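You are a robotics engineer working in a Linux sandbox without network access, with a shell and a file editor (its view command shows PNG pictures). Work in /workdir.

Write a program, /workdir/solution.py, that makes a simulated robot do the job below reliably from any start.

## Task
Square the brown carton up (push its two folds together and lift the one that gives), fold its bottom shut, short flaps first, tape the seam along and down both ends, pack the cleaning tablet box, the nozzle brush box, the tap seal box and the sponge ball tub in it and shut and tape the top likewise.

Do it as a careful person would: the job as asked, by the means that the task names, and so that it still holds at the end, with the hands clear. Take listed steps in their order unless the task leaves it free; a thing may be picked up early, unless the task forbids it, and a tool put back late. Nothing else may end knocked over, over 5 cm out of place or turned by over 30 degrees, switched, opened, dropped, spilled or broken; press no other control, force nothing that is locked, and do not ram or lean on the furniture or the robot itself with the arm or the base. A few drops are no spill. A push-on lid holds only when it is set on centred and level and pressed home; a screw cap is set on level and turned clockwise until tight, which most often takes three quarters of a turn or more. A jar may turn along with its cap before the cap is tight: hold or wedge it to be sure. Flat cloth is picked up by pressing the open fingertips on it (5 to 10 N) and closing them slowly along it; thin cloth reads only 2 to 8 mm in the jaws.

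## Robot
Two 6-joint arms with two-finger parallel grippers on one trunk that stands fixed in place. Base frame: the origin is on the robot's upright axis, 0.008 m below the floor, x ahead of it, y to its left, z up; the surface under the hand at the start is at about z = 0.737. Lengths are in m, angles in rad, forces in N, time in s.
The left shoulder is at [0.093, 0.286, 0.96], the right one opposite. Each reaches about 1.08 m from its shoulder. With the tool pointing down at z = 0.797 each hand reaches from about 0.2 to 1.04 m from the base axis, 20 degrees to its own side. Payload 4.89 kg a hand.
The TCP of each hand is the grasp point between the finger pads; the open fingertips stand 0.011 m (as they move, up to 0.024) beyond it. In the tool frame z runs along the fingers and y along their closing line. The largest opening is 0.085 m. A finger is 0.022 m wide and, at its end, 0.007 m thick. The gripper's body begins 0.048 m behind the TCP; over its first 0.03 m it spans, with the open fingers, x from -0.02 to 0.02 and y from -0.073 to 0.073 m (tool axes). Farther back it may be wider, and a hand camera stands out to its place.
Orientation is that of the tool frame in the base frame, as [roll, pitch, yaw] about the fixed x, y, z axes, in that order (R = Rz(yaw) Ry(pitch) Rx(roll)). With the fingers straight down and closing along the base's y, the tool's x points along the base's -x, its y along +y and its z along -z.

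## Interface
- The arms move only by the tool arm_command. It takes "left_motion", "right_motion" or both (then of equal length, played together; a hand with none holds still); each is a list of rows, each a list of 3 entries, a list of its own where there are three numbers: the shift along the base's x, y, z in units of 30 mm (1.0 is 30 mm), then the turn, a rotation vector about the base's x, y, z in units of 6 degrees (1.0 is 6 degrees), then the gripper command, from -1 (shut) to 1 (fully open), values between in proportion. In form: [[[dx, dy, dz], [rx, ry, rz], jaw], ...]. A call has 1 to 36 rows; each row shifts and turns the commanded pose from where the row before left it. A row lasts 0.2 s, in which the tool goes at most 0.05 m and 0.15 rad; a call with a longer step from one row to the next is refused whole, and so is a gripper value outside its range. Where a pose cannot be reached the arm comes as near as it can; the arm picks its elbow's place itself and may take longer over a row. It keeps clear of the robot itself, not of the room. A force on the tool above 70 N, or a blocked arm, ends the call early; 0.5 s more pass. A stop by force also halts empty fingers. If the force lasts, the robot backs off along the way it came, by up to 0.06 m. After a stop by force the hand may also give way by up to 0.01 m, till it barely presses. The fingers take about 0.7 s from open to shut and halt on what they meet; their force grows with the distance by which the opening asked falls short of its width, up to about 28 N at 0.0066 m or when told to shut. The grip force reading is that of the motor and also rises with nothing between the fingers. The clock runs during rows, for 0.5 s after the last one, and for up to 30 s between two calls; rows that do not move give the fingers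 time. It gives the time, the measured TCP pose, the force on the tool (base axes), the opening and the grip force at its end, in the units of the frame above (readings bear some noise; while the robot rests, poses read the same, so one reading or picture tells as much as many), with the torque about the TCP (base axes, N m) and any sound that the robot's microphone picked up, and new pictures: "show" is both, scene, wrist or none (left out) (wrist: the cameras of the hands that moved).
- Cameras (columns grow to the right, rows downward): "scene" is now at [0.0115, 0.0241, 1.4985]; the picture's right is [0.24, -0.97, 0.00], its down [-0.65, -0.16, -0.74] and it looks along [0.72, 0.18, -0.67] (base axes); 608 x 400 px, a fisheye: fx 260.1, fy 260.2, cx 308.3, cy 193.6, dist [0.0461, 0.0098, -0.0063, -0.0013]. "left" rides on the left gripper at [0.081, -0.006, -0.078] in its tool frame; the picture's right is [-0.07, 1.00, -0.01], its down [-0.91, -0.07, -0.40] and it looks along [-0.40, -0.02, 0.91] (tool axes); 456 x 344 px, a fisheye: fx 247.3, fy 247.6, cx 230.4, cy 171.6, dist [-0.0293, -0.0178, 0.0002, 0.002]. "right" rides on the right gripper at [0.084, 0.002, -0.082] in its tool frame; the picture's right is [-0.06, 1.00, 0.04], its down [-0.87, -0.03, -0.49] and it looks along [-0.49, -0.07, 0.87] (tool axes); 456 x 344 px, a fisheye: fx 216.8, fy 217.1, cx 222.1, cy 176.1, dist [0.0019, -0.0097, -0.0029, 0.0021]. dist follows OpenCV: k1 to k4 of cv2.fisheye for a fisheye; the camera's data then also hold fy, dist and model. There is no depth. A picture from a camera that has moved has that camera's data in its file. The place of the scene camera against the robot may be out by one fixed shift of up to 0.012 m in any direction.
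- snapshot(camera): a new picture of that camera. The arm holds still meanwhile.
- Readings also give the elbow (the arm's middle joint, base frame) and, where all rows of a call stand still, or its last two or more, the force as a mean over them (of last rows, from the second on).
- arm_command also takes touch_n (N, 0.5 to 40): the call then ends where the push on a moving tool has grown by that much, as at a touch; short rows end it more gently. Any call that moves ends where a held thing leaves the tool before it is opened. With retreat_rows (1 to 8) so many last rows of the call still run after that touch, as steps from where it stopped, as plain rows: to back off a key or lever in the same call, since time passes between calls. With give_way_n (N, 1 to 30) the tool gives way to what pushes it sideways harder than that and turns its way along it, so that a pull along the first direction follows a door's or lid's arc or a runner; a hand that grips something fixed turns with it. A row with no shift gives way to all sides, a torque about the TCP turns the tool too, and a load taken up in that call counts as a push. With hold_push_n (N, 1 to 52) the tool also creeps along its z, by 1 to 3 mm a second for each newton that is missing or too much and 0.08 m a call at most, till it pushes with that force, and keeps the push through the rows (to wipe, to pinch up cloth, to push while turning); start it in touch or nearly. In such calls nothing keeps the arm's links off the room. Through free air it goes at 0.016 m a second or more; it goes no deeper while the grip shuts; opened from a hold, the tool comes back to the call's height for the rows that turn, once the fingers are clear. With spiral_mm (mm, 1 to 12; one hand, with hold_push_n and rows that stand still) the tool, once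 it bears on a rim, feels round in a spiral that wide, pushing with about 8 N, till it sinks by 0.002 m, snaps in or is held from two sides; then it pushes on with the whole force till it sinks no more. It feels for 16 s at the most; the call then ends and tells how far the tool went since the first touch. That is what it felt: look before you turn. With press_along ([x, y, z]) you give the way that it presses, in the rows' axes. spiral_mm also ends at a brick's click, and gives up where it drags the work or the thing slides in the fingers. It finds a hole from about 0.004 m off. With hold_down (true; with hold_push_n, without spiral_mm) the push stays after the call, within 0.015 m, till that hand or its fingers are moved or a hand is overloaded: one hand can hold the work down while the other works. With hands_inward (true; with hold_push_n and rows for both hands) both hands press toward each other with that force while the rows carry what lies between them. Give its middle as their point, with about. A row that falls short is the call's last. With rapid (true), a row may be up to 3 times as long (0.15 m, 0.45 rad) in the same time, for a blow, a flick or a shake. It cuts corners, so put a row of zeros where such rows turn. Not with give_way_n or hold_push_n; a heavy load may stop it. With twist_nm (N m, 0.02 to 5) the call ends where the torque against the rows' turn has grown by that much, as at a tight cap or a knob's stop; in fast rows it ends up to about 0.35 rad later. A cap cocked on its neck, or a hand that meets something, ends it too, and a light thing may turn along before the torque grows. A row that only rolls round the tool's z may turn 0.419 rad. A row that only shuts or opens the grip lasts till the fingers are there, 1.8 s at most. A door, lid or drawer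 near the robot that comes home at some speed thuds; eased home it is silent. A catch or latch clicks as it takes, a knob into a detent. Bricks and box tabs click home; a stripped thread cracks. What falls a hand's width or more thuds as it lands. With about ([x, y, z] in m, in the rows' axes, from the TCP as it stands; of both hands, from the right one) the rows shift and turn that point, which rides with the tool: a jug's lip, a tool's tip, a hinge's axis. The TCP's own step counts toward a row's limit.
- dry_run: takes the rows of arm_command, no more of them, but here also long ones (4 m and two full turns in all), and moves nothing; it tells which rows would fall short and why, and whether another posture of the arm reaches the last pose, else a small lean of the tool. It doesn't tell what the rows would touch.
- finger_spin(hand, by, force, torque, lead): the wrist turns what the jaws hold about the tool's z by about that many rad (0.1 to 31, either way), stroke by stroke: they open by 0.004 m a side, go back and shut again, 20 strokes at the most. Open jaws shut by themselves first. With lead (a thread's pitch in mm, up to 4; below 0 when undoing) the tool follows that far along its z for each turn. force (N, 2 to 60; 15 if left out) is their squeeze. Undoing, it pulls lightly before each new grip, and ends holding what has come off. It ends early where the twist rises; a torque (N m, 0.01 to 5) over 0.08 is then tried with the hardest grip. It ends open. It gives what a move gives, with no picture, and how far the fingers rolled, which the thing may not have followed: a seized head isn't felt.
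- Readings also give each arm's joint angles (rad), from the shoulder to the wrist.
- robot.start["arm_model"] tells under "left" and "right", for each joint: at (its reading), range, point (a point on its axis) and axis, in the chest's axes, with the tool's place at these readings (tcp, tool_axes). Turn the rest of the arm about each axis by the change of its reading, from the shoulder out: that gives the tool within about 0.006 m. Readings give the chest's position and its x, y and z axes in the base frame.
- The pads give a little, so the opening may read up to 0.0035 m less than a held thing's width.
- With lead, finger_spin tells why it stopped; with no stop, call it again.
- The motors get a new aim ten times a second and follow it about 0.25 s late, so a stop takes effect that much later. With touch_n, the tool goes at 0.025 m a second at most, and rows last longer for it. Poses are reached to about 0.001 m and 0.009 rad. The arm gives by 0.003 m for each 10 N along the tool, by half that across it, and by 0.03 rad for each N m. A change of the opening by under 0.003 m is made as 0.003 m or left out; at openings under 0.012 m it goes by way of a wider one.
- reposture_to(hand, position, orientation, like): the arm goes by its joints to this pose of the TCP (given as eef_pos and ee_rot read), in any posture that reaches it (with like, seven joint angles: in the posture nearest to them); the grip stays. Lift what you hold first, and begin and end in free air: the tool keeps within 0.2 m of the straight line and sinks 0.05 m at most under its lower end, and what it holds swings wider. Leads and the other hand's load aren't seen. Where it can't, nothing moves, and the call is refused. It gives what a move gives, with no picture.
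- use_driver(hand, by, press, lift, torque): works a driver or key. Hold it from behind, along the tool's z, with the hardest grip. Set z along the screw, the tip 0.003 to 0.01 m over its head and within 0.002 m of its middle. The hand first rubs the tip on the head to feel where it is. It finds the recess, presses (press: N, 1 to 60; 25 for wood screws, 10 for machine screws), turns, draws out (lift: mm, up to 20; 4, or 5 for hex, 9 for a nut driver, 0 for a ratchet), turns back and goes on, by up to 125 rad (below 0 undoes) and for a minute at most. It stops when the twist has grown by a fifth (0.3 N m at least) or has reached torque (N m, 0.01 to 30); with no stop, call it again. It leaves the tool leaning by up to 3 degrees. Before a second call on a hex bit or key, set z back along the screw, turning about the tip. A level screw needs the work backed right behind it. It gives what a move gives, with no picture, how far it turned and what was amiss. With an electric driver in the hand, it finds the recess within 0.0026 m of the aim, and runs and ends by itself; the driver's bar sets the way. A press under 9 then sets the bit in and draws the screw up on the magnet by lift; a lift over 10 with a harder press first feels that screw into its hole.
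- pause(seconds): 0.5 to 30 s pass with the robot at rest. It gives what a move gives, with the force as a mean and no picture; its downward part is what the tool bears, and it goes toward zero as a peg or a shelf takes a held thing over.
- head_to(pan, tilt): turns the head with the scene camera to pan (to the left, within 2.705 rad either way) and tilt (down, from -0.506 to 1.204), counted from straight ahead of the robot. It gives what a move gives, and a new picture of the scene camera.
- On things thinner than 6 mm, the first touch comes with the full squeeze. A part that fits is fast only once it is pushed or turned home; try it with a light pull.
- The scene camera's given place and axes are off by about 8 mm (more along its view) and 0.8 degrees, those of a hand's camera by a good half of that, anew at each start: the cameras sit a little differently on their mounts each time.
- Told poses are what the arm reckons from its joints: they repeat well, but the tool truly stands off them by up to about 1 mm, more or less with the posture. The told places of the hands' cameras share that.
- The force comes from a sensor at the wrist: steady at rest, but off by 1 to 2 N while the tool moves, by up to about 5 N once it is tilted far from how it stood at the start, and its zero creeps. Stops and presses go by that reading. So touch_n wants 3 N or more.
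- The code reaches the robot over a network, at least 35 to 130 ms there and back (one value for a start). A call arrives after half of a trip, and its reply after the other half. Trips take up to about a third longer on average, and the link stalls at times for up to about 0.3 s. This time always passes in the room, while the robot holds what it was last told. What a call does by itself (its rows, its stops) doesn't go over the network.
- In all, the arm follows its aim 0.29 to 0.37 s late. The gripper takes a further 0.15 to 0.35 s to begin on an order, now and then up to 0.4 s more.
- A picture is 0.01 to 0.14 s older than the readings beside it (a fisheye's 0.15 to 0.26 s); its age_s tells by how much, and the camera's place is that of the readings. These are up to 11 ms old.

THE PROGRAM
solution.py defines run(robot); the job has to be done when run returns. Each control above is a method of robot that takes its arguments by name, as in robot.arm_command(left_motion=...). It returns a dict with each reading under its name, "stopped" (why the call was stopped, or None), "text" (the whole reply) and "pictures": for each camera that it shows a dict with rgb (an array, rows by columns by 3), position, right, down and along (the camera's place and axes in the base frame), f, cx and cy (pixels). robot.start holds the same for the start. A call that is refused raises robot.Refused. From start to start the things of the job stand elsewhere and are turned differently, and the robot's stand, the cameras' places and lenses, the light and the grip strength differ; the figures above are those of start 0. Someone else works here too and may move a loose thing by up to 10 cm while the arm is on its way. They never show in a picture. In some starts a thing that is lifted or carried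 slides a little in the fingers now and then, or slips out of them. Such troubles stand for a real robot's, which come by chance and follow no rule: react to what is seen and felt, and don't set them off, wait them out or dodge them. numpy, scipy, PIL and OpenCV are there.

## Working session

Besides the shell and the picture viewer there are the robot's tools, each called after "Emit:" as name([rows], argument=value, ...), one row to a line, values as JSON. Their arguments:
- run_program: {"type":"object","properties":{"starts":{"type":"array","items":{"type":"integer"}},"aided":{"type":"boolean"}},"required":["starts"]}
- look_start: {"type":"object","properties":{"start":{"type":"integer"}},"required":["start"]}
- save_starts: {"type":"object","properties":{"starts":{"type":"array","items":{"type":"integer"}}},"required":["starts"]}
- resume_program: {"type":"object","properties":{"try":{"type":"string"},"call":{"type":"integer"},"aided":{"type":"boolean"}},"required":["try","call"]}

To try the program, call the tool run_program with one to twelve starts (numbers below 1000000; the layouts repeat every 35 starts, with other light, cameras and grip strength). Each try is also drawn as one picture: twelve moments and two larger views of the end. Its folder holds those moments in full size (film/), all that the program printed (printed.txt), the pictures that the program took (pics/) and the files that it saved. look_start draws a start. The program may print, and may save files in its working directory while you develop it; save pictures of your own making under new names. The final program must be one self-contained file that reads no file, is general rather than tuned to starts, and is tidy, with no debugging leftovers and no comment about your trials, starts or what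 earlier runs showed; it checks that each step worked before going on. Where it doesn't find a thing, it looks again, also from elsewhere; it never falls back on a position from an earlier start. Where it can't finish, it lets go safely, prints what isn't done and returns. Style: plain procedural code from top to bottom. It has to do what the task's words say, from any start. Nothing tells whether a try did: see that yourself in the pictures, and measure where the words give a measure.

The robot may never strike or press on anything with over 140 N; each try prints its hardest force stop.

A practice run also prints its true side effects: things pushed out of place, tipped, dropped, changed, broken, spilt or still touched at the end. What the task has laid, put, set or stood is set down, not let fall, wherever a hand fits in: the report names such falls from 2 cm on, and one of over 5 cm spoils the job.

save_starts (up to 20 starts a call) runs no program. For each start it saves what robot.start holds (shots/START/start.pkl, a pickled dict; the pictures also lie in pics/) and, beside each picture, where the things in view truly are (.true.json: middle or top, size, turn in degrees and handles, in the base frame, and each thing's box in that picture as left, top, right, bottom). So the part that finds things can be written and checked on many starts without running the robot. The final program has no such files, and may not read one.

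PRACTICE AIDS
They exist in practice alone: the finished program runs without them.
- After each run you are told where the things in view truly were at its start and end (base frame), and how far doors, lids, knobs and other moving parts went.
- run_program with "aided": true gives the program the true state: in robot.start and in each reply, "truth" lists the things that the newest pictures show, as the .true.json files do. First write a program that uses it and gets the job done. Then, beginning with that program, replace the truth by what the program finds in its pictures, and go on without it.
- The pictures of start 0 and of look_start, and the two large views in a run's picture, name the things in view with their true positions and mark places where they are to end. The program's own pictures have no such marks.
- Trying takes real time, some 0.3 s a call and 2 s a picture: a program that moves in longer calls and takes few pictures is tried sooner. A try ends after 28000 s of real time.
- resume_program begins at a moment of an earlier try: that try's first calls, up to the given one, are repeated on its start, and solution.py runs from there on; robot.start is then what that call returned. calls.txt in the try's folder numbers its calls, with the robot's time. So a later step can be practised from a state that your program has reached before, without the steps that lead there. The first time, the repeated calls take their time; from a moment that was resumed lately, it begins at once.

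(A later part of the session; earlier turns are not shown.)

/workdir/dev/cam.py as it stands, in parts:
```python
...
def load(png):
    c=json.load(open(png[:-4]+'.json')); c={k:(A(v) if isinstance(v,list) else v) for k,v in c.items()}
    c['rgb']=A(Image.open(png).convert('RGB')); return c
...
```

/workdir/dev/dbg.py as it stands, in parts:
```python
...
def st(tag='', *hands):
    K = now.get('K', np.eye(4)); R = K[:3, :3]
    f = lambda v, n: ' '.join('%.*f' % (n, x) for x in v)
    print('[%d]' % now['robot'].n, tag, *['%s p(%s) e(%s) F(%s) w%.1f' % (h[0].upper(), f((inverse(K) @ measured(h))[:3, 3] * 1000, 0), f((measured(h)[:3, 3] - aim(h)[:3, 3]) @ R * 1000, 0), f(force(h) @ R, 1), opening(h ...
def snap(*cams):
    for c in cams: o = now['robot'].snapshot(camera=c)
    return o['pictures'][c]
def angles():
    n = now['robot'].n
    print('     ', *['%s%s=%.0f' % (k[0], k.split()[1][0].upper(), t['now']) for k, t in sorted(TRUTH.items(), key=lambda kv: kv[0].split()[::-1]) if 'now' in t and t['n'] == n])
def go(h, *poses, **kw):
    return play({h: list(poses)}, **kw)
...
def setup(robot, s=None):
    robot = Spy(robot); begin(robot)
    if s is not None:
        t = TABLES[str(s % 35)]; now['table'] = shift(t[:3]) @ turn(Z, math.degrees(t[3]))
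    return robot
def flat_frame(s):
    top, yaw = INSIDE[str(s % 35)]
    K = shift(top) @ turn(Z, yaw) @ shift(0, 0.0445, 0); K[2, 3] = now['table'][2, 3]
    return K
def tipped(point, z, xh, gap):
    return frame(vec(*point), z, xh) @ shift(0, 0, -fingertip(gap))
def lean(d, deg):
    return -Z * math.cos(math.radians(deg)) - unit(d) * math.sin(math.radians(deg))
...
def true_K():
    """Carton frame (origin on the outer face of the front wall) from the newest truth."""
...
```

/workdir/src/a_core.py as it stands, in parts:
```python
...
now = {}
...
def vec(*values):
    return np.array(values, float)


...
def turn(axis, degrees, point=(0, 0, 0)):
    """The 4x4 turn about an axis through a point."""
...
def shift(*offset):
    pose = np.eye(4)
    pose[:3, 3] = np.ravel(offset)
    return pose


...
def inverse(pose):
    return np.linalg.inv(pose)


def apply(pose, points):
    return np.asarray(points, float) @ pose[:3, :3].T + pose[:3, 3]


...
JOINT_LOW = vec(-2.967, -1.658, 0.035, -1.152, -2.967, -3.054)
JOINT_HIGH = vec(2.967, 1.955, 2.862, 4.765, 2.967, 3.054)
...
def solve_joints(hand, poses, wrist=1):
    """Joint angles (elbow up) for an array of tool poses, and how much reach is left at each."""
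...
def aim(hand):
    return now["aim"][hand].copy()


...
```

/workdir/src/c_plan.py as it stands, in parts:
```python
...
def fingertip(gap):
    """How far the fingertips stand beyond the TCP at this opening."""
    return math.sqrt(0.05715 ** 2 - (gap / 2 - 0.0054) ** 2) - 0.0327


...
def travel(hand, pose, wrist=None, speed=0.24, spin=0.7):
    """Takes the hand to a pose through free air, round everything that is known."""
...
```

```bash
cd /workdir && cat src/b_vision.py src/c_plan.py dev/dbg.py dev/e1.py dev/mk.sh dev/last.sh
```

```text
# ---------------------------------------------------------------- cameras

def lens_gain(picture, angle):
    k, square = picture["dist"], angle * angle
    return 1 + square * (k[0] + square * (k[1] + square * (k[2] + square * k[3])))


def project(picture, points):
    """Pixel positions of points given in the base frame."""
    offset = np.asarray(points, float) - picture["position"]
    x, y = offset @ picture["right"], offset @ picture["down"]
    radius = np.hypot(x, y) + 1e-12
    angle = np.arctan2(radius, offset @ picture["along"])
    scale = np.where(angle < 1.3, angle * lens_gain(picture, angle), 9) / radius
    return np.stack([picture["cx"] + picture["f"] * scale * x, picture["cy"] + picture["fy"] * scale * y], -1)


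def rays(picture, pixels):
    pixels = np.asarray(pixels, float)
    x = (pixels[..., :1] - picture["cx"]) / picture["f"]
    y = (pixels[..., 1:] - picture["cy"]) / picture["fy"]
    angle = radius = np.hypot(x, y) + 1e-12
    for _ in range(8):
        angle = radius / lens_gain(picture, np.minimum(angle, 1.4))
    return np.sin(angle) / radius * (x * picture["right"] + y * picture["down"]) + np.cos(angle) * picture["along"]


def on_level(picture, pixels, height):
    """Where the rays through these pixels meet a level plane."""
    directions = rays(picture, pixels)
    return picture["position"] + directions * (height - picture["position"][2]) / directions[..., 2:]


def sample(image, pixels):
    pixels = pixels.astype(np.float32)
    return cv2.remap(image, pixels[..., 0], pixels[..., 1], cv2.INTER_LINEAR)


def colour_slopes(picture, blur):
    lab = cv2.cvtColor(picture["rgb"], cv2.COLOR_RGB2LAB) * np.float32([1, 2, 2])
    lab = cv2.GaussianBlur(lab, (0, 0), blur) * (blur / 8)
    return cv2.Sobel(lab, -1, 1, 0), cv2.Sobel(lab, -1, 0, 1)


def edge_points(edges, spacing):
    """Points along straight edges, and the direction of the edge at each."""
    points, directions = [], []
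    for a, b in np.asarray(edges, float):
        count = max(2, round(np.linalg.norm(b - a) / spacing))
        points += [a + (b - a) * (k + 0.5) / count for k in range(count)]
        directions += [unit(b - a)] * count
    return np.array(points), np.array(directions)


def edge_strength(picture, slopes, points, directions):
    """How clearly (0 to 1) the picture shows an edge of that direction at each point of a 2D array of points."""
    pixels = project(picture, points)
    tangent = project(picture, points + 0.003 * directions) - pixels
    tangent /= np.linalg.norm(tangent, axis=-1, keepdims=True) + 1e-9
    gx, gy = (sample(slope, pixels) for slope in slopes)
    across = np.linalg.norm(gx * tangent[..., 1:] - gy * tangent[..., :1], axis=-1)
    along = np.linalg.norm(gx * tangent[..., :1] + gy * tangent[..., 1:], axis=-1)
    return np.maximum(across - 2 * along, 0) / (across + 5)


# ---------------------------------------------------------------- the room
# Table frame: the origin is the near right corner of its top, x runs to the back and y to the left.

TABLE_DEPTH, TABLE_WIDTH, TABLE_HEIGHT = 0.80, 0.84, 0.731
PARTITION_LOW, PARTITION_HIGH = vec(0.28, -0.14, -0.7), vec(1.2, -0.025, 0.64)


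def room_edges():
    (x0, y0, _), (x1, y1, top) = PARTITION_LOW, PARTITION_HIGH
    return [((0, 0, 0), (0, TABLE_WIDTH, 0)), ((0, 0, 0), (0.45, 0, 0)),
            ((0, TABLE_WIDTH, 0), (TABLE_DEPTH, TABLE_WIDTH, 0)), ((TABLE_DEPTH, 0, 0), (TABLE_DEPTH, TABLE_WIDTH, 0)),
            ((x0, y0, 0), (x0, y0, top)), ((x0, y1, 0), (x0, y1, top)), ((x0, y0, top), (x0, y1, top)),
            ((x0, y0, top), (0.6, y0, top)), ((x0, y1, top), (0.6, y1, top))]


def find_table(picture, height):
    """Fits the edges of the table and of the partition beside it. Returns the table frame and how well it fits."""
    points, directions = edge_points(room_edges(), 0.02)
    corners = np.array([(x, y, height) for x in np.arange(0.05, 0.65, 0.025) for y in np.arange(-0.6, 0.25, 0.025)])
    slopes, guesses = colour_slopes(picture, 3.0), []
    for yaw in np.arange(-80, 30, 2.5):
        spun = turn(Z, yaw)
        scores = edge_strength(picture, slopes, apply(spun, points[::2]) + corners[:, None],
                               apply(spun, directions[::2])).mean(1)
        guesses.append((scores.max(), vec(*corners[scores.argmax(), :2], yaw / 60)))
    slopes = colour_slopes(picture, 1.2)

    def pose_of(v):
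        return shift(v[0], v[1], height) @ turn(Z, 60 * v[2])

    def misfit(v):
        pose = pose_of(v)
        return -edge_strength(picture, slopes, apply(pose, points)[None], directions @ pose[:3, :3].T).mean()

    fits = [minimize(misfit, v, method="Nelder-Mead", options={"initial_simplex": np.vstack([v, v + 0.012 * np.eye(3)]), "xatol": 3e-4})
            for _, v in sorted(guesses, key=lambda guess: -guess[0])[:6]]
    best = min(fits, key=lambda fit: fit.fun)
    return pose_of(best.x), -best.fun


# ---------------------------------------------------------------- keeping clear

def hand_balls(gap):
    """Balls that cover the gripper and its camera, in the tool frame: rows of x, y, z and radius."""
    tip, half = fingertip(gap), gap / 2
    side = [(half + 0.002, tip - 0.009, 0.009), (half + 0.004, tip - 0.026, 0.011), (half + 0.014, tip - 0.05, 0.018),
            (0.05 + 0.1 * gap, -0.065 - 0.2 * gap, 0.016), (0.034 + 0.3 * gap, -0.048 - 0.15 * gap, 0.016)]
    return np.array([(0, sign * y, z, r) for y, z, r in side for sign in (1, -1)]
                    + [(0, 0, -0.088, 0.04), (0.086, 0, -0.09, 0.024), (0.055, 0, -0.105, 0.015)])


def fingertip(gap):
    """How far the fingertips stand beyond the TCP at this opening."""
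    return math.sqrt(0.05715 ** 2 - (gap / 2 - 0.0054) ** 2) - 0.0327


def body_balls(hand, poses, joints, gap, load=None):
    middles, radii = arm_balls(hand, joints)
    own = hand_balls(gap) if load is None else np.vstack([hand_balls(gap), load])
    placed = np.einsum("nij,kj->nki", poses[:, :3, :3], own[:, :3]) + poses[:, None, :3, 3]
    return np.concatenate([middles, placed], 1), np.concatenate([radii, own[:, 3]])


def furniture():
    """The fixed things as boxes: frame, low corner, high corner."""
    table = now["table"]
    return [(table, PARTITION_LOW, PARTITION_HIGH),
            (table, vec(0, 0, -0.05), vec(TABLE_DEPTH, TABLE_WIDTH, 0)),
            (table, vec(-2, TABLE_WIDTH + 0.02, -1), vec(2, 2, 2)),
            (np.eye(4), vec(-0.1, -0.55, 0.7), vec(0.17, 0.55, 0.8)),
            (np.eye(4), vec(-0.2, -0.08, 0.7), vec(0.05, 0.08, 1.58))]


def other(hand):
    return HANDS[hand == "left"]


def standing_balls(hand):
    middles, radii = body_balls(hand, measured(hand)[None], joints_of(hand)[None], now["gap"][hand], now["load"][hand])
    return middles[0], radii


def clearance(hand, joints, boxes, neighbour=None):
    """For each posture, the least distance of the arm and its load to the boxes, the other arm and itself."""
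    middles, radii = body_balls(hand, tool_poses(hand, joints), joints, now["gap"][hand], now["load"][hand])
    gaps = [(box_distance(middles, *box) - radii).min(1) for box in boxes]
    if neighbour is not None:
        squares = (middles ** 2).sum(-1)[..., None] + (neighbour[0] ** 2).sum(-1) - 2 * middles @ neighbour[0].T
        gaps.append((np.sqrt(np.abs(squares)) - radii[:, None] - neighbour[1]).min((1, 2)))
    foot = np.broadcast_to((ARM_FOOT - np.outer([0, 0.1], Z)) * mirror_of(hand), (len(joints), 2, 3))
    trunk, girth = np.concatenate([foot, middles[:, :20]], 1), np.concatenate([[0.07, 0.07], radii[:20]])
    gaps.append((np.linalg.norm(middles[:, 35:, None] - trunk[:, None], axis=-1) - radii[35:, None] - girth).min((1, 2)))
    return np.min(gaps, 0)


def joint_line(a, b):
    count = math.ceil(np.abs((b - a) * vec(1, 1, 0.7, 0.45, 0.45, 0.3)).max() / 0.035)
    return np.linspace(a, b, count + 2)


def find_way(hand, start, goal, boxes, margin):
    """A chain of postures from start to goal that keeps the margin (two random trees, then short cuts), or None."""
    neighbour = standing_balls(other(hand))
    ends = np.array([start, goal])
    spare = clearance(hand, ends, boxes, neighbour) - 0.003

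    def free(a, b):
        line = joint_line(a, b)
        needed = (spare + 0.06 * np.abs(line[:, None] - ends).max(-1)).min(1)
        return (clearance(hand, line, boxes, neighbour) > np.minimum(needed, margin)).all()

    if free(start, goal):
        return [start, goal]
    chance = np.random.default_rng(0)
    low, high = np.maximum(ends.min(0) - 0.7, JOINT_LOW + 0.1), np.minimum(ends.max(0) + 0.7, JOINT_HIGH - 0.1)
    low[2] = max(low[2], 0.4)
    if start[4] > 0 and goal[4] > 0:
        low[4] = max(low[4], 0.25)
    if start[4] < 0 and goal[4] < 0:
        high[4] = min(high[4], -0.25)
    trees = [[[start]], [[goal]]]
    for attempt in range(900):
        target = chance.uniform(low, high)
        grown, waiting = trees[attempt % 2], trees[1 - attempt % 2]
        branch = min(grown, key=lambda chain: np.linalg.norm(chain[-1] - target))
        target = branch[-1] + (target - branch[-1]) * min(1, chance.uniform(0.3, 1) / np.linalg.norm(target - branch[-1]))
        if not free(branch[-1], target):
            continue
        grown.append(branch + [target])
        partner = min(waiting, key=lambda chain: np.linalg.norm(chain[-1] - target))
        if free(target, partner[-1]):
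            chain = (grown[-1] + partner[::-1])[::1 - 2 * (attempt % 2)]
            for _ in range(25):
                chain = [p for a, b in zip(chain, chain[1:]) for p in (a, (a + b) / 2)] + [goal] if len(chain) < 6 else chain
                first, last = sorted(chance.choice(len(chain), 2, replace=False))
                if free(chain[first], chain[last]):
                    chain = chain[:first + 1] + chain[last:]
            return chain
    return None


def travel(hand, pose, wrist=None, speed=0.24, spin=0.7):
    """Takes the hand to a pose through free air, round everything that is known."""
    start = joints_of(hand)
    goal, reach = solve_joints(hand, pose[None], wrist or np.sign(start[4]))
    if reach[0] < 0 or (goal < JOINT_LOW).any() or (goal > JOINT_HIGH).any():
        raise RuntimeError(f"the {hand} hand cannot reach where it has to go")
    boxes = furniture() + list(now["things"].values())
    chain = find_way(hand, start, goal[0], boxes, 0.035) or find_way(hand, start, goal[0], boxes, 0.018)
    if chain is None:
        raise RuntimeError(f"the {hand} hand has no free way to where it has to go")
    postures = np.vstack([joint_line(a, b)[1:] for a, b in zip(chain, chain[1:])])
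    why = play({hand: list(tool_poses(hand, postures))}, speed, spin)
    if why:
        raise RuntimeError(f"the {hand} hand was held up: {why}")

# ---------------------------------------------------------------- development helpers
import pickle, time
np.set_printoptions(precision=4, suppress=True, linewidth=200)
TRUTH = {}
LOG = []
class Spy:
    def __init__(s, r):
        s.r = r; s.start = r.start; s.Refused = r.Refused; s.n = 0; s.note(r.start)
    def note(s, o):
        for t in o.get('truth') or []:
            TRUTH[t['name'].replace('brown carton ', '')] = dict(t, n=s.n)
    def __getattr__(s, k):
        f = getattr(s.r, k)
        def g(**kw):
            o = f(**kw); s.n += 1; s.note(o)
            if o.get('stopped') and 'touch_n' not in kw: print('  [%d] STOP' % s.n, o['stopped'])
            ex = [l for l in o['text'].split('\n') if not l.startswith(('clock', 'left_', 'right_', 'chest', 'head', 'left joints', 'right joints', 'taken', 'stops so far', 'stopped', 'hardest'))]
            if ex and VERBOSE: print('  [%d]' % s.n, ex)
            return o
        return g
VERBOSE = True
def st(tag='', *hands):
    K = now.get('K', np.eye(4)); R = K[:3, :3]
    f = lambda v, n: ' '.join('%.*f' % (n, x) for x in v)
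    print('[%d]' % now['robot'].n, tag, *['%s p(%s) e(%s) F(%s) w%.1f' % (h[0].upper(), f((inverse(K) @ measured(h))[:3, 3] * 1000, 0), f((measured(h)[:3, 3] - aim(h)[:3, 3]) @ R * 1000, 0), f(force(h) @ R, 1), opening(h) * 1000) for h in hands or HANDS])
def snap(*cams):
    for c in cams: o = now['robot'].snapshot(camera=c)
    return o['pictures'][c]
def angles():
    n = now['robot'].n
    print('     ', *['%s%s=%.0f' % (k[0], k.split()[1][0].upper(), t['now']) for k, t in sorted(TRUTH.items(), key=lambda kv: kv[0].split()[::-1]) if 'now' in t and t['n'] == n])
def go(h, *poses, **kw):
    return play({h: list(poses)}, **kw)
_play = play
def play(routes, *a, **kw):
    if 'table' in now:
        steps = fill_in(now['aim'], {h: routes.get(h, [aim(h)]) for h in HANDS}, 0.03, 0.1); B = {}; msg = []
        for h in HANDS:
            P = np.array(steps[h]); q, left = solve_joints(h, P, 1 if joints_of(h)[4] > 0 else -1)
            m, r = B[h] = body_balls(h, P, q, now['gap'][h])
            if h not in routes: continue
            v = dict(part=(box_distance(m, now['table'], PARTITION_LOW, PARTITION_HIGH) - r).min(), reach=left.min(), lim=np.minimum(q - JOINT_LOW, JOINT_HIGH - q).min() / 10, sing=np.abs(q[:, 4]).min() / 10,
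                     tab=(box_distance(m, now['table'], vec(0, 0, -.04), vec(.8, .84, 0)) - r)[:, r > 0.012].min() + 0.01)
            msg += ['%s %s %.3f' % (h, k, x) for k, x in v.items() if x < 0.015]
        d = (np.linalg.norm(B['left'][0][:, :, None] - B['right'][0][:, None], axis=-1) - B['left'][1][:, None] - B['right'][1]).min()
        if d < 0.015: msg.append('arms %.3f' % d)
        if msg: print('  [%d] model:' % (now['robot'].n + 1), msg)
    return _play(routes, *a, **kw)
def setup(robot, s=None):
    robot = Spy(robot); begin(robot)
    if s is not None:
        t = TABLES[str(s % 35)]; now['table'] = shift(t[:3]) @ turn(Z, math.degrees(t[3]))
    return robot
def flat_frame(s):
    top, yaw = INSIDE[str(s % 35)]
    K = shift(top) @ turn(Z, yaw) @ shift(0, 0.0445, 0); K[2, 3] = now['table'][2, 3]
    return K
def tipped(point, z, xh, gap):
    return frame(vec(*point), z, xh) @ shift(0, 0, -fingertip(gap))
def lean(d, deg):
    return -Z * math.cos(math.radians(deg)) - unit(d) * math.sin(math.radians(deg))
TABLES = {'0': [0.3971, -0.1174, 0.737, -0.574], '1': [0.1795, -0.1913, 0.732, -0.7181], '2': [0.2553, -0.1841, 0.723, -0.5247], '3': [0.3803, -0.1112, 0.723, -0.5769], '4': [0.2602, -0.2275, 0.723, -0.7255], '5': [0.2716, -0.1065, 0.737, -0.1473], '6': [0.2298, -0.1985, 0.725, -0.9491], '7': [0.2277, -0.2143, 0.724, -0.8893], '8': [0.2347, -0.1251, 0.734, -0.753], '9': [0.1938, -0.213, 0.737, -0.763], '10': [0.286, -0.0743, 0.739, -0.0461], '11': [0.2152, -0.1882, 0.723, -0.9996], '12': [0.3216, -0.1723, 0.734, -0.6546], '13': [0.2105, -0.2098, 0.727, -1.0269], '14': [0.2708, -0.2571, 0.74, -0.7073], '15': [0.2171, -0.1781, 0.724, -0.8871], '16': [0.2946, -0.2062, 0.731, -0.8476], '17': [0.1966, -0.2346, 0.728, -0.9862], '18': [0.1642, -0.2398, 0.74, -0.9989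], '19': [0.1874, -0.1153, 0.731, -0.728], '20': [0.2144, -0.2405, 0.725, -0.9378], '21': [0.2177, -0.1769, 0.724, -0.8218], '22': [0.2377, -0.3778, 0.728, -0.5292], '23': [0.2472, -0.2716, 0.723, -0.7588], '24': [0.2862, -0.1772, 0.732, -0.6731], '25': [0.2233, -0.2108, 0.728, -0.9422], '26': [0.3267, -0.1929, 0.736, -0.7019], '27': [0.2134, -0.2583, 0.724, -0.6861], '28': [0.2189, -0.1739, 0.732, -0.8191], '29': [0.2813, -0.0659, 0.726, -0.5448], '30': [0.2963, -0.2706, 0.733, -0.6729], '31': [0.2404, -0.2447, 0.731, -0.73], '32': [0.2506, -0.1781, 0.735, -0.8418], '33': [0.167, -0.163, 0.723, -0.6902], '34': [0.2711, -0.2069, 0.734, -0.5443]}
INSIDE = {'0': ([0.724, 0.173, 0.816], -110.0), '1': ([0.545, 0.128, 0.81], -125.0), '2': ([0.699, 0.149, 0.802], -122.0), '3': ([0.704, 0.207, 0.801], -124.0), '4': ([0.669, 0.006, 0.801], -151.0), '5': ([0.588, 0.356, 0.816], -111.0), '6': ([0.709, -0.024, 0.803], -164.0), '7': ([0.745, -0.065, 0.802], -144.0), '8': ([0.646, 0.09, 0.813], -108.0), '9': ([0.604, 0.047, 0.816], -134.0), '10': ([0.436, 0.393, 0.817], -93.0), '11': ([0.736, -0.106, 0.801], -163.0), '12': ([0.686, 0.042, 0.812], -76.0), '13': ([0.664, -0.068, 0.806], -159.0), '14': ([0.676, 0.048, 0.818], -142.0), '15': ([0.622, 0.045, 0.803], -123.0), '16': ([0.73, 0.002, 0.81], -166.0), '17': ([0.634, -0.158, 0.807], -64.0), '18': ([0.636, -0.143, 0.818], -130.0), '19': ([0.628, 0.194, 0.809], -108.0), '20': ([0.583, -0.052, 0.804], -131.0), '21': ([0.671, 0.03, 0.802], -133.0), '22': ([0.518, -0.078, 0.807], -117.0), '23': ([0.705, -0.044, 0.801], -126.0), '24': ([0.661, 0.12, 0.811], -133.0), '25': ([0.687, -0.034, 0.807], -143.0), '26': ([0.707, 0.083, 0.815], -132.0), '27': ([0.547, -0.086, 0.802], -44.0), '28': ([0.683, 0.03, 0.81], -132.0), '29': ([0.63, 0.285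, 0.805], -134.0), '30': ([0.668, 0.016, 0.812], -129.0), '31': ([0.592, -0.001, 0.81], -113.0), '32': ([0.698, 0.077, 0.814], -143.0), '33': ([0.67, 0.084, 0.801], 180.0), '34': ([0.637, 0.14, 0.813], -115.0)}
GUNS = {'0': ([0.659, -0.168, 0.766], -2.0), '1': ([0.412, -0.263, 0.761], 18.0), '2': ([0.504, -0.163, 0.752], -22.0), '3': ([0.583, -0.136, 0.752], 18.0), '4': ([0.57, -0.328, 0.752], -7.0), '5': ([0.501, 0.025, 0.766], -57.0), '6': ([0.408, -0.291, 0.754], -56.0), '7': ([0.464, -0.308, 0.753], -54.0), '8': ([0.522, -0.249, 0.763], -69.0), '9': ([0.4, -0.286, 0.766], 9.0), '10': ([0.469, 0.046, 0.768], -31.0), '11': ([0.455, -0.377, 0.752], -33.0), '12': ([0.6, -0.266, 0.763], -25.0), '13': ([0.462, -0.371, 0.756], -25.0), '14': ([0.501, -0.317, 0.769], -1.0), '15': ([0.486, -0.338, 0.753], 4.0), '16': ([0.544, -0.27, 0.76], -67.0), '17': ([0.456, -0.294, 0.757], -93.0), '18': ([0.434, -0.408, 0.769], -47.0), '19': ([0.463, -0.197, 0.76], 33.0), '20': ([0.477, -0.411, 0.754], -35.0), '21': ([0.439, -0.276, 0.753], -41.0), '22': ([0.48, -0.425, 0.757], -30.0), '23': ([0.537, -0.362, 0.752], -51.0), '24': ([0.477, -0.25, 0.761], 11.0), '25': ([0.408, -0.338, 0.757], -54.0), '26': ([0.532, -0.207, 0.765], -34.0), '27': ([0.472, -0.358, 0.753], -50.0), '28': ([0.483, -0.264, 0.761], -17.0), '29': ([0.546, -0.096, 0.755], -16.0), '30': ([0.488, -0.347, 0.762], 20.0), '31': ([0.497, -0.314, 0.76], -41.0), '32': ([0.475, -0.269, 0.764], -6.0), '33': ([0.378, -0.204, 0.752], -5.0), '34': ([0.546, -0.235, 0.763], 17.0)}
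def true_K():
    """Carton frame (origin on the outer face of the front wall) from the newest truth."""
    n = max(t['n'] for t in TRUTH.values()); T = {k: t for k, t in TRUTH.items() if t['n'] == n and 'pivot' in t}
    th = next((t['now'] if k != 'back wall' else 180 - t['now'] for k, t in T.items() if 'wall' in k), 90)
    c, s = math.cos(math.radians(th)), math.sin(math.radians(th)); d = vec(c, 0, s); o = vec(0, 0, .0035); nr = vec(s, 0, -c)
    M = {'left wall': o - .11 * X + .075 * d - .00175 * nr, 'right wall': o + .11 * X + .075 * d + .00175 * nr, 'back wall': o + .15 * d + .00175 * Z, 'front wall': o / 2}
    a, b = [], []
    for k, t in T.items():
        w = k.split()
        if w[1] == 'wall': a.append(M[k]); b.append(t['centre'])
        else:
            sg = 1 if w[1] == 'top' else -1
            p = M[w[0] + ' wall'] + sg * Y * (.047 if w[0] in ('left', 'right') else .0507)
            ax = np.cross(sg * Y, {'left': nr, 'right': -nr, 'front': Z, 'back': -Z}[w[0]])
            a += [p, p + .1 * ax, p - .1 * ax]; b += [t['pivot'], vec(*t['pivot']) + .1 * vec(*t['axis']), vec(*t['pivot']) - .1 * vec(*t['axis'])]
    a, b = np.array(a), np.array(b)
    K = np.eye(4); K[:3, :3] = Rotation.align_vectors(b - b.mean(0), a - a.mean(0))[0].as_matrix(); K[:3, 3] = b.mean(0) - K[:3, :3] @ a.mean(0)
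    e = np.abs(apply(K, a) - b).max()
    if e > .003: print('true_K resid', e)
    return K, th
def run(robot):
    s = 1
    robot = setup(robot, s); snap('scene'); K, th = true_K(); now['K'] = K; print(th, (inverse(flat_frame(1)) @ K)[:3])
    now['things']['c'] = (K, vec(-.11,-.126,0), vec(.25,.126,.065))
    def R(th, push=0, up=0):
        ln = 10 - max(0, th - 30) * 0.3
        c = vec(0.11 + 0.15 * math.cos(math.radians(th)) + 0.0035 * math.sin(math.radians(th)), 0, 0.0035 + up + 0.15 * math.sin(math.radians(th)))
        if th > 105: return K @ tipped(c + vec(-math.cos(math.radians(th)), 0, -math.sin(math.radians(th))) * .018, lean(X, -5), -X, 0.05) @ shift(-0.011, 0, 0)
        return K @ tipped(c, lean(X, ln), -X, 0.05) @ shift(-0.011 + push, 0, 0.018)
    def arc(a, b): go('right', *[R(t, 0.001) for t in np.linspace(a, b, 7)[1:]], speed=0.06); robot.pause(seconds=.5); st(b); angles()
    now['gap']['left'] = 0.07
    P = lambda y, z: K @ tipped([0.03, y, z], lean(-Y, 58), Y, 0.07) @ shift(0.011, 0, 0)
    travel('left', P(-.18, .03)); go('left', P(-.113, .012), P(-.113, -.002), speed=.05); st('press'); angles(); snap('scene', 'left')
    travel('right', R(th, -.02)); go('right', R(th))
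    arc(th, 60); arc(60, 90); arc(90, 60); arc(60, 110); arc(110, 90); arc(90, 60); arc(60, 100); arc(100, 140); snap('scene'); arc(140, 110); arc(110, 90); arc(90, 50); snap('scene')
#!/bin/bash
# usage: mk.sh exp.py  -> solution.py from core + debug + experiment
cd /workdir; cat src/[a-y]_*.py dev/dbg.py "$@" > solution.py; python3 -m py_compile solution.py
#!/bin/bash
# usage: last.sh pattern cols scale  -> montage of the newest run's pictures
cd /workdir; d=$(ls -dt runs/* | head -1); python3 dev/pics.py dev/v.png ${2:-3} ${3:-1} $(ls $d/pics/*${1}*.png | grep -v /000_)
```

View /workdir/runs/011_start1/film.png

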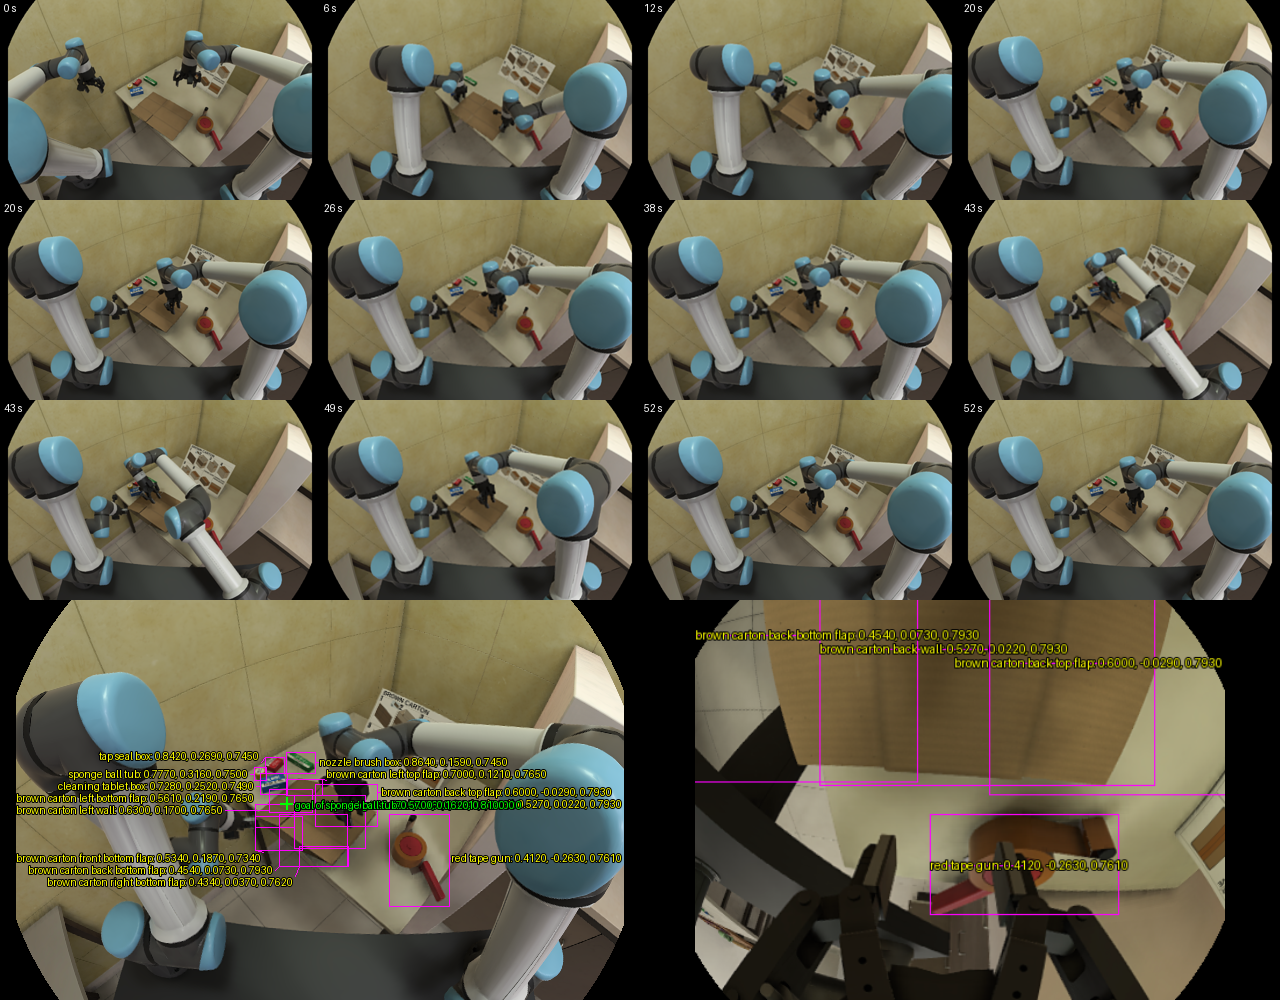

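```bash
cd /workdir && cat runs/011_start1/printed.txt | head -60; cat runs/011_start1/calls.txt | head -40; cat shots/1/pics/*scene*.true.json | python3 -c "
import json,sys
d=json.load(sys.stdin)
for t in (d if isinstance(d,list) else d.get('things',d)): print(t)"
```

```text
[2] push L p(-121 1 25) e(-14 1 2) F(-34.9 -0.5 -0.6) w50.3 R p(269 -1 21) e(13 -1 -1) F(38.1 1.4 10.2) w50.3
[3] lift L p(-123 0 23) e(-3 0 0) F(-6.3 0.3 -0.9) w50.3 R p(264 -1 64) e(3 -1 -1) F(6.1 0.4 0.1) w50.3
      bB=0 fB=0 lB=0 bT=0 fT=0 lT=0 bW=164 lW=16
[5] 45 L p(-124 0 23) e(-4 0 0) F(-9.2 -0.2 -1.5) w50.3 R p(232 -1 118) e(4 -1 2) F(10.2 0.7 6.5) w50.3
      bB=0 fB=0 lB=0 bT=0 fT=0 lT=0 bW=138 lW=42
[7] 68 L p(-122 1 22) e(-2 1 -0) F(-3.0 -0.0 -1.4) w50.3 R p(180 -1 149) e(2 -1 1) F(3.3 0.6 3.9) w50.3
      bB=0 fB=0 lB=0 bT=0 fT=0 lT=0 bW=111 lW=69
      bB=0 fB=-0 lB=-0 bT=0 fT=0 lT=-0 bW=158 lW=22
  [9] model: ['left lim -0.004']
  [9] ['left hand out of reach, approached as far as the arm can: row 14 (row 14: joint 6 at its end (1 is at the shoulder); short by 0.003 m and 0.07 rad)']
[9] press L p(-99 -194 67) e(-39 -73 46) F(0.7 0.6 0.3) w30.4 R p(179 -1 149) e(1 -1 0) F(-0.1 0.4 0.2) w50.3
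      bB=0 fB=-0 lB=-0 bT=0 fT=0 lT=-0 bW=158 lW=22
[13] 90 L p(-99 -195 67) e(-39 -74 46) F(0.5 0.6 -0.1) w30.4 R p(122 -1 161) e(1 -1 0) F(-0.5 1.1 -0.3) w50.3
      bB=0 fB=-0 lB=-0 rB=-0 bT=0 fT=0 lT=-0 bW=158 lW=22
[15] 60 L p(-99 -195 67) e(-39 -74 46) F(0.4 0.9 0.4) w30.4 R p(198 -1 139) e(1 -1 0) F(-1.2 0.5 0.4) w50.3
      bB=0 fB=-0 lB=-0 rB=-0 bT=0 fT=0 lT=-0 bW=158 lW=22
[17] 110 L p(-99 -194 67) e(-39 -73 46) F(0.5 0.9 0.0) w30.4 R p(69 -0 153) e(1 -0 -0) F(-0.7 1.1 -0.3) w50.3
      bB=0 fB=-0 lB=-0 rB=-0 bT=0 fT=0 lT=-0 bW=158 lW=22
[19] 90 L p(-99 -195 67) e(-39 -74 46) F(0.7 0.9 0.2) w30.4 R p(122 -1 161) e(1 -1 0) F(-1.0 0.7 0.0) w50.3
      bB=0 fB=-0 lB=-0 rB=-0 bT=0 fT=0 lT=-0 bW=158 lW=22
[21] 70 L p(-99 -195 67) e(-39 -74 46) F(0.5 0.9 0.5) w30.4 R p(174 -0 151) e(1 -0 0) F(-0.8 0.6 0.2) w50.3
      bB=0 fB=-0 lB=-0 rB=-0 bT=0 fT=0 lT=-0 bW=158 lW=22
  [22] model: ['right reach -0.024', 'right lim -0.004']
  [22] ['right hand out of reach, approached as far as the arm can: row 17 (row 17: joint 3 at its end (1 is at the shoulder); short by 0.008 m and 0.017 rad)']
[23] 135 L p(-99 -195 67) e(-39 -74 46) F(0.5 0.6 0.4) w30.4 R p(25 -1 129) e(15 -1 10) F(-1.0 0.7 0.4) w50.3
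      bB=0 fB=-0 lB=-0 rB=-0 bT=0 fT=0 lT=-0 bW=158 lW=22
  [25] model: ['right reach -0.010', 'right lim -0.004']
[26] 110 L p(-99 -195 67) e(-39 -73 46) F(0.7 0.6 0.5) w30.4 R p(83 -2 163) e(14 -2 10) F(-1.5 0.7 -0.3) w50.3
      bB=0 fB=-0 lB=-0 rB=-0 bT=0 fT=0 lT=-0 bW=158 lW=22
[28] 90 L p(-99 -195 67) e(-39 -74 46) F(0.8 0.4 0.3) w30.4 R p(136 -0 171) e(15 -0 10) F(-0.6 0.3 0.4) w50.3
      bB=0 fB=-0 lB=-0 rB=-0 bT=0 fT=0 lT=-0 bW=158 lW=22
[30] 70 L p(-99 -194 67) e(-39 -73 46) F(0.4 0.6 0.2) w30.4 R p(188 -1 160) e(15 -1 10) F(-0.4 0.4 -0.3) w50.3
      bB=0 fB=-0 lB=-0 rB=-0 bT=0 fT=0 lT=-0 bW=158 lW=22
1 4.7 s arm_command
2 6.4 s arm_command
3 9.5 s arm_command
4 11.4 s arm_command
5 12.4 s pause
6 14.3 s arm_command
7 15.4 s pause
8 16.7 s arm_command
9 20.2 s arm_command
10 20.3 s snapshot
11 20.4 s snapshot
12 22.3 s arm_command
13 23.4 s pause
14 26.5 s arm_command
15 27.5 s pause
16 30.6 s arm_command
17 31.7 s pause
18 33.6 s arm_command
19 34.7 s pause
20 36.6 s arm_command
21 37.7 s pause
22 41.8 s arm_command
23 42.8 s pause
24 42.9 s snapshot
25 44.8 s arm_command
26 45.9 s pause
27 47.8 s arm_command
28 48.9 s pause
29 50.8 s arm_command
30 51.8 s pause
31 51.9 s snapshot
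{'name': 'cleaning tablet box', 'centre': [0.728, 0.252, 0.749], 'size': [0.1, 0.054, 0.033], 'yaw': -67.0, 'tilt': 0, 'foot_top_z': [0.732, 0.765], 'box': [244, 173, 271, 194]}
{'name': 'brown carton inside', 'top': [0.545, 0.128, 0.81], 'size': [0.208, 0.138], 'yaw': -125.0}
{'name': 'nozzle brush box', 'centre': [0.864, 0.159, 0.745], 'size': [0.13, 0.038, 0.027], 'yaw': -128.0, 'tilt': 0, 'foot_top_z': [0.732, 0.759], 'box': [270, 152, 299, 173]}
{'name': 'tap seal box', 'centre': [0.842, 0.269, 0.745], 'size': [0.067, 0.05, 0.027], 'yaw': 155.0, 'tilt': 0, 'foot_top_z': [0.732, 0.759], 'box': [249, 157, 268, 173]}
{'name': 'sponge ball tub', 'centre': [0.777, 0.316, 0.75], 'size': [0.048, 0.048, 0.036], 'yaw': 3.0, 'tilt': 0, 'foot_top_z': [0.732, 0.768], 'box': [238, 167, 250, 180]}
{'name': 'brown carton back top flap', 'centre': [0.57, -0.071, 0.743], 'handles': [[0.594, -0.088, 0.743]], 'moves': 'turns', 'axis': [0.57, 0.82, 0.0], 'pivot': [0.538, -0.049, 0.743], 'now': 0.0, 'shut_open': [90.0, 0.0], 'box': [309, 200, 371, 244]}
{'name': 'brown carton back wall', 'centre': [0.496, -0.02, 0.743], 'moves': 'turns', 'axis': [-0.82, 0.57, 0.0], 'pivot': [0.434, -0.111, 0.741], 'now': 178.0, 'shut_open': [90.0, 0.0], 'box': [290, 212, 361, 266]}
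{'name': 'brown carton back bottom flap', 'centre': [0.423, 0.03, 0.743], 'handles': [[0.379, 0.018, 0.743]], 'moves': 'turns', 'axis': [-0.57, -0.82, 0.0], 'pivot': [0.455, 0.008, 0.743], 'now': 0.0, 'shut_open': [90.0, 0.0], 'box': [276, 231, 343, 283]}
{'name': 'red tape gun', 'centre': [0.412, -0.263, 0.761], 'size': [0.307, 0.125, 0.058], 'yaw': 18.0, 'tilt': 0, 'foot_top_z': [0.732, 0.79], 'handles': [[0.328, -0.308, 0.761]], 'box': [373, 214, 433, 306]}
{'name': 'brown carton front top flap', 'centre': [0.655, 0.053, 0.734], 'handles': [[0.679, 0.036, 0.734]], 'moves': 'turns', 'axis': [-0.57, -0.82, 0.0], 'pivot': [0.623, 0.074, 0.734], 'now': 0.0, 'shut_open': [90.0, 0.0]}
{'name': 'brown carton left top flap', 'centre': [0.671, 0.084, 0.74], 'handles': [[0.696, 0.067, 0.74]], 'moves': 'turns', 'axis': [0.57, 0.82, -0.03], 'pivot': [0.64, 0.105, 0.74], 'now': 0.0, 'shut_open': [90.0, 0.0], 'box': [277, 183, 320, 212]}
{'name': 'brown carton left wall', 'centre': [0.602, 0.132, 0.74], 'moves': 'turns', 'axis': [-0.82, 0.57, 0.0], 'pivot': [0.559, 0.07, 0.741], 'now': 2.0, 'shut_open': [90.0, 0.0], 'box': [260, 194, 307, 229]}
{'name': 'brown carton front bottom flap', 'centre': [0.508, 0.153, 0.734], 'handles': [[0.504, 0.2, 0.734]], 'moves': 'turns', 'axis': [0.57, 0.82, 0.0], 'pivot': [0.54, 0.132, 0.734], 'now': 0.0, 'shut_open': [90.0, 0.0], 'box': [246, 224, 292, 258]}
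{'name': 'brown carton left bottom flap', 'centre': [0.532, 0.18, 0.74], 'handles': [[0.493, 0.177, 0.741]], 'moves': 'turns', 'axis': [-0.57, -0.82, 0.03], 'pivot': [0.563, 0.158, 0.74], 'now': 0.0, 'shut_open': [90.0, 0.0], 'box': [246, 209, 290, 244]}
```

```bash
cd /workdir && cat >> dev/dbg.py <<'EOF'
def okay(h, pose, wrist=1):
    q, left = solve_joints(h, np.array(pose).reshape(-1, 4, 4), wrist)
    return min(left.min(), np.minimum(q - JOINT_LOW, JOINT_HIGH - q).min() / 5, np.abs(q[:, 4]).min() / 5)
EOF
python3 - <<'EOF'
s=open('/workdir/dev/e1.py').read()
s=s.replace("""now['gap']['left'] = 0.07
    P = lambda y, z: K @ tipped([0.03, y, z], lean(-Y, 58), Y, 0.07) @ shift(0.011, 0, 0)
    travel('left', P(-.18, .03)); go('left', P(-.113, .012), P(-.113, -.002), speed=.05)""","""now['gap']['left'] = 0.0
    xh = max((X, -X), key=lambda xh: okay('left', K @ tipped([0.03, -.11, 0], lean(-Y, 55), xh, 0)))
    P = lambda y, z: K @ tipped([0.03, y, z + .006], lean(-Y, 55), xh, 0)
    travel('left', P(-.18, .03)); go('left', P(-.105, .012), P(-.105, -.003), speed=.05)""")
open('/workdir/dev/e1.py','w').write(s)
EOF
dev/mk.sh dev/e1.py
```

```text
(no output)
```

Emit:
resume_program(try="011_start1", call=8, aided=true)

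```text
start 1: the program crashed; ended at 27 s after 3 calls; force stops 0; side effects: none; picture: runs/013_start1/film.png
truly, at the start (base frame, m): cleaning tablet box middle [0.728, 0.252, 0.749], turned -67.0 degrees; brown carton inside top [0.545, 0.128, 0.81], turned -125.0 degrees; nozzle brush box middle [0.864, 0.159, 0.745], turned -128.0 degrees; tap seal box middle [0.842, 0.269, 0.745], turned 155.0 degrees; sponge ball tub middle [0.777, 0.316, 0.75], turned 3.0 degrees; brown carton back top flap middle [0.57, -0.071, 0.743], turned to 0.0 degrees (shut 90.0, open 0.0); brown carton back wall middle [0.496, -0.02, 0.743], turned to 178.0 degrees (shut 90.0, open 0.0); brown carton back bottom flap middle [0.423, 0.03, 0.743], turned to 0.0 degrees (shut 90.0, open 0.0); red tape gun middle [0.412, -0.263, 0.761], turned 18.0 degrees; brown carton front top flap middle [0.655, 0.053, 0.734], turned to 0.0 degrees (shut 90.0, open 0.0); brown carton left top flap middle [0.671, 0.084, 0.74], turned to 0.0 degrees (shut 90.0, open 0.0); brown carton left wall middle [0.602, 0.132, 0.74], turned to 2.0 degrees (shut 90.0, open 0.0); brown carton front bottom flap middle [0.508, 0.153, 0.734], turned to 0.0 degrees (shut 90.0, open 0.0); brown carton left bottom flap middle [0.532, 0.18, 0.74], turned to 0.0 degrees (shut 90.0, open 0.0)
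truly, at the end (base frame, m): brown carton middle [0.607, 0.136, 0.734], turned -125.0 degrees; cleaning tablet box middle [0.728, 0.252, 0.749], turned -67.0 degrees; brown carton inside top [0.57, 0.162, 0.81], turned -125.0 degrees; nozzle brush box middle [0.864, 0.159, 0.745], turned -128.0 degrees; tap seal box middle [0.842, 0.269, 0.745], turned 155.0 degrees; sponge ball tub middle [0.777, 0.316, 0.75], turned 3.0 degrees; brown carton left bottom flap middle [0.561, 0.219, 0.765], turned to -0.0 degrees (shut 90.0, open 0.0); brown carton front bottom flap middle [0.534, 0.187, 0.734], turned to -0.0 degrees (shut 90.0, open 0.0); brown carton back wall middle [0.527, 0.022, 0.793], turned to 158.3 degrees (shut 90.0, open 0.0); brown carton back bottom flap middle [0.454, 0.073, 0.793], turned to 0.0 degrees (shut 90.0, open 0.0); brown carton right bottom flap middle [0.434, 0.037, 0.762], turned to -0.0 degrees (shut 90.0, open 0.0); brown carton back top flap middle [0.6, -0.029, 0.793], turned to 0.0 degrees (shut 90.0, open 0.0); brown carton left wall middle [0.63, 0.17, 0.765], turned to 21.7 degrees (shut 90.0, open 0.0); red tape gun middle [0.412, -0.263, 0.761], turned 18.0 degrees; brown carton front top flap middle [0.679, 0.086, 0.734], turned to 0.0 degrees (shut 90.0, open 0.0); brown carton left top flap middle [0.7, 0.121, 0.765], turned to -0.0 degrees (shut 90.0, open 0.0)
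truly, parts that move: brown carton back top flap turns from 90 (shut) to 0 (open) degrees: 0 at the start, 0 to 0 on the way, 0 at the end; brown carton back wall turns from 90 (shut) to 0 (open) degrees: 178 at the start, 158.3 to 178 on the way, 158.3 at the end; brown carton back bottom flap turns from 90 (shut) to 0 (open) degrees: 0 at the start, 0 to 0 on the way, 0 at the end; brown carton front top flap turns from 90 (shut) to 0 (open) degrees: 0 at the start, 0 to 0 on the way, 0 at the end; brown carton left top flap turns from 90 (shut) to 0 (open) degrees: 0 at the start, 0 to 0 on the way, -0 at the end; brown carton left wall turns from 90 (shut) to 0 (open) degrees: 2 at the start, 2 to 21.7 on the way, 21.7 at the end; brown carton front bottom flap turns from 90 (shut) to 0 (open) degrees: 0 at the start, 0 to 0 on the way, -0 at the end; brown carton left bottom flap turns from 90 (shut) to 0 (open) degrees: 0 at the start, 0 to 0 on the way, -0 at the end
21.7 [[ 1.     -0.0014 -0.0008 -0.042 ]
 [ 0.0014  1.     -0.0006  0.0013]
 [ 0.0008  0.0006  1.      0.0002]]
  [2] model: ['left lim 0.001']
  [3] ["left hand out of reach, approached as far as the arm can: row 7 (row 7: the arm would meet the robot's body; short by 0.003 m and 0.017 rad)"]
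Traceback (most recent call last):
  File "solution.py", line 560, in run
    travel('left', P(-.18, .03)); go('left', P(-.105, .012), P(-.105, -.003), speed=.05); st('press'); angles(); snap('scene', 'left')
    ~~~~~~^^^^^^^^^^^^^^^^^^^^^^
  File "solution.py", line 458, in travel
    raise RuntimeError(f"the {hand} hand was held up: {why}")
RuntimeError: the left hand was held up: out of reach
```

```bash
cd /workdir && cat > dev/e1.py <<'EOF'
def run(robot):
    s = 1
    robot = setup(robot, s); snap('scene'); K, th = true_K(); now['K'] = K; print(th, (inverse(flat_frame(1)) @ K)[:3])
    def R(th, push=0):
        ln = 15 + max(0, th - 60) * 0.3
        c = vec(0.11 + 0.15 * math.cos(math.radians(th)) + 0.0035 * math.sin(math.radians(th)), 0, 0.0035 + 0.15 * math.sin(math.radians(th)))
        return K @ tipped(c, lean(-X, ln), -X, 0.05) @ shift(-0.011 + push, 0, 0.018)
    L0 = aim('left'); piv = apply(L0, [0, 0, fingertip(.05)])
    print(inverse(K) @ L0, inverse(K) @ aim('right'), inverse(K) @ R(69))
    L = lambda d: shift(0, 0, .011 * math.sin(math.radians(d))) @ turn(K[:3, 1], -d, piv) @ L0
    def arc(a, b): go('right', *[R(t, 0.001) for t in np.linspace(a, b, 4)[1:]], speed=0.06); robot.pause(seconds=.5); snap('scene'); st(b); angles()
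    go('left', L(15), L(30), L(45))
    arc(69, 80); arc(80, 90); arc(90, 70); arc(70, 96); arc(96, 70);  arc(70, 108); robot.pause(seconds=10); arc(108, 90); arc(90, 70); arc(70, 50); arc(50, 25)
EOF
dev/mk.sh dev/e1.py
```

```text
(no output)
```

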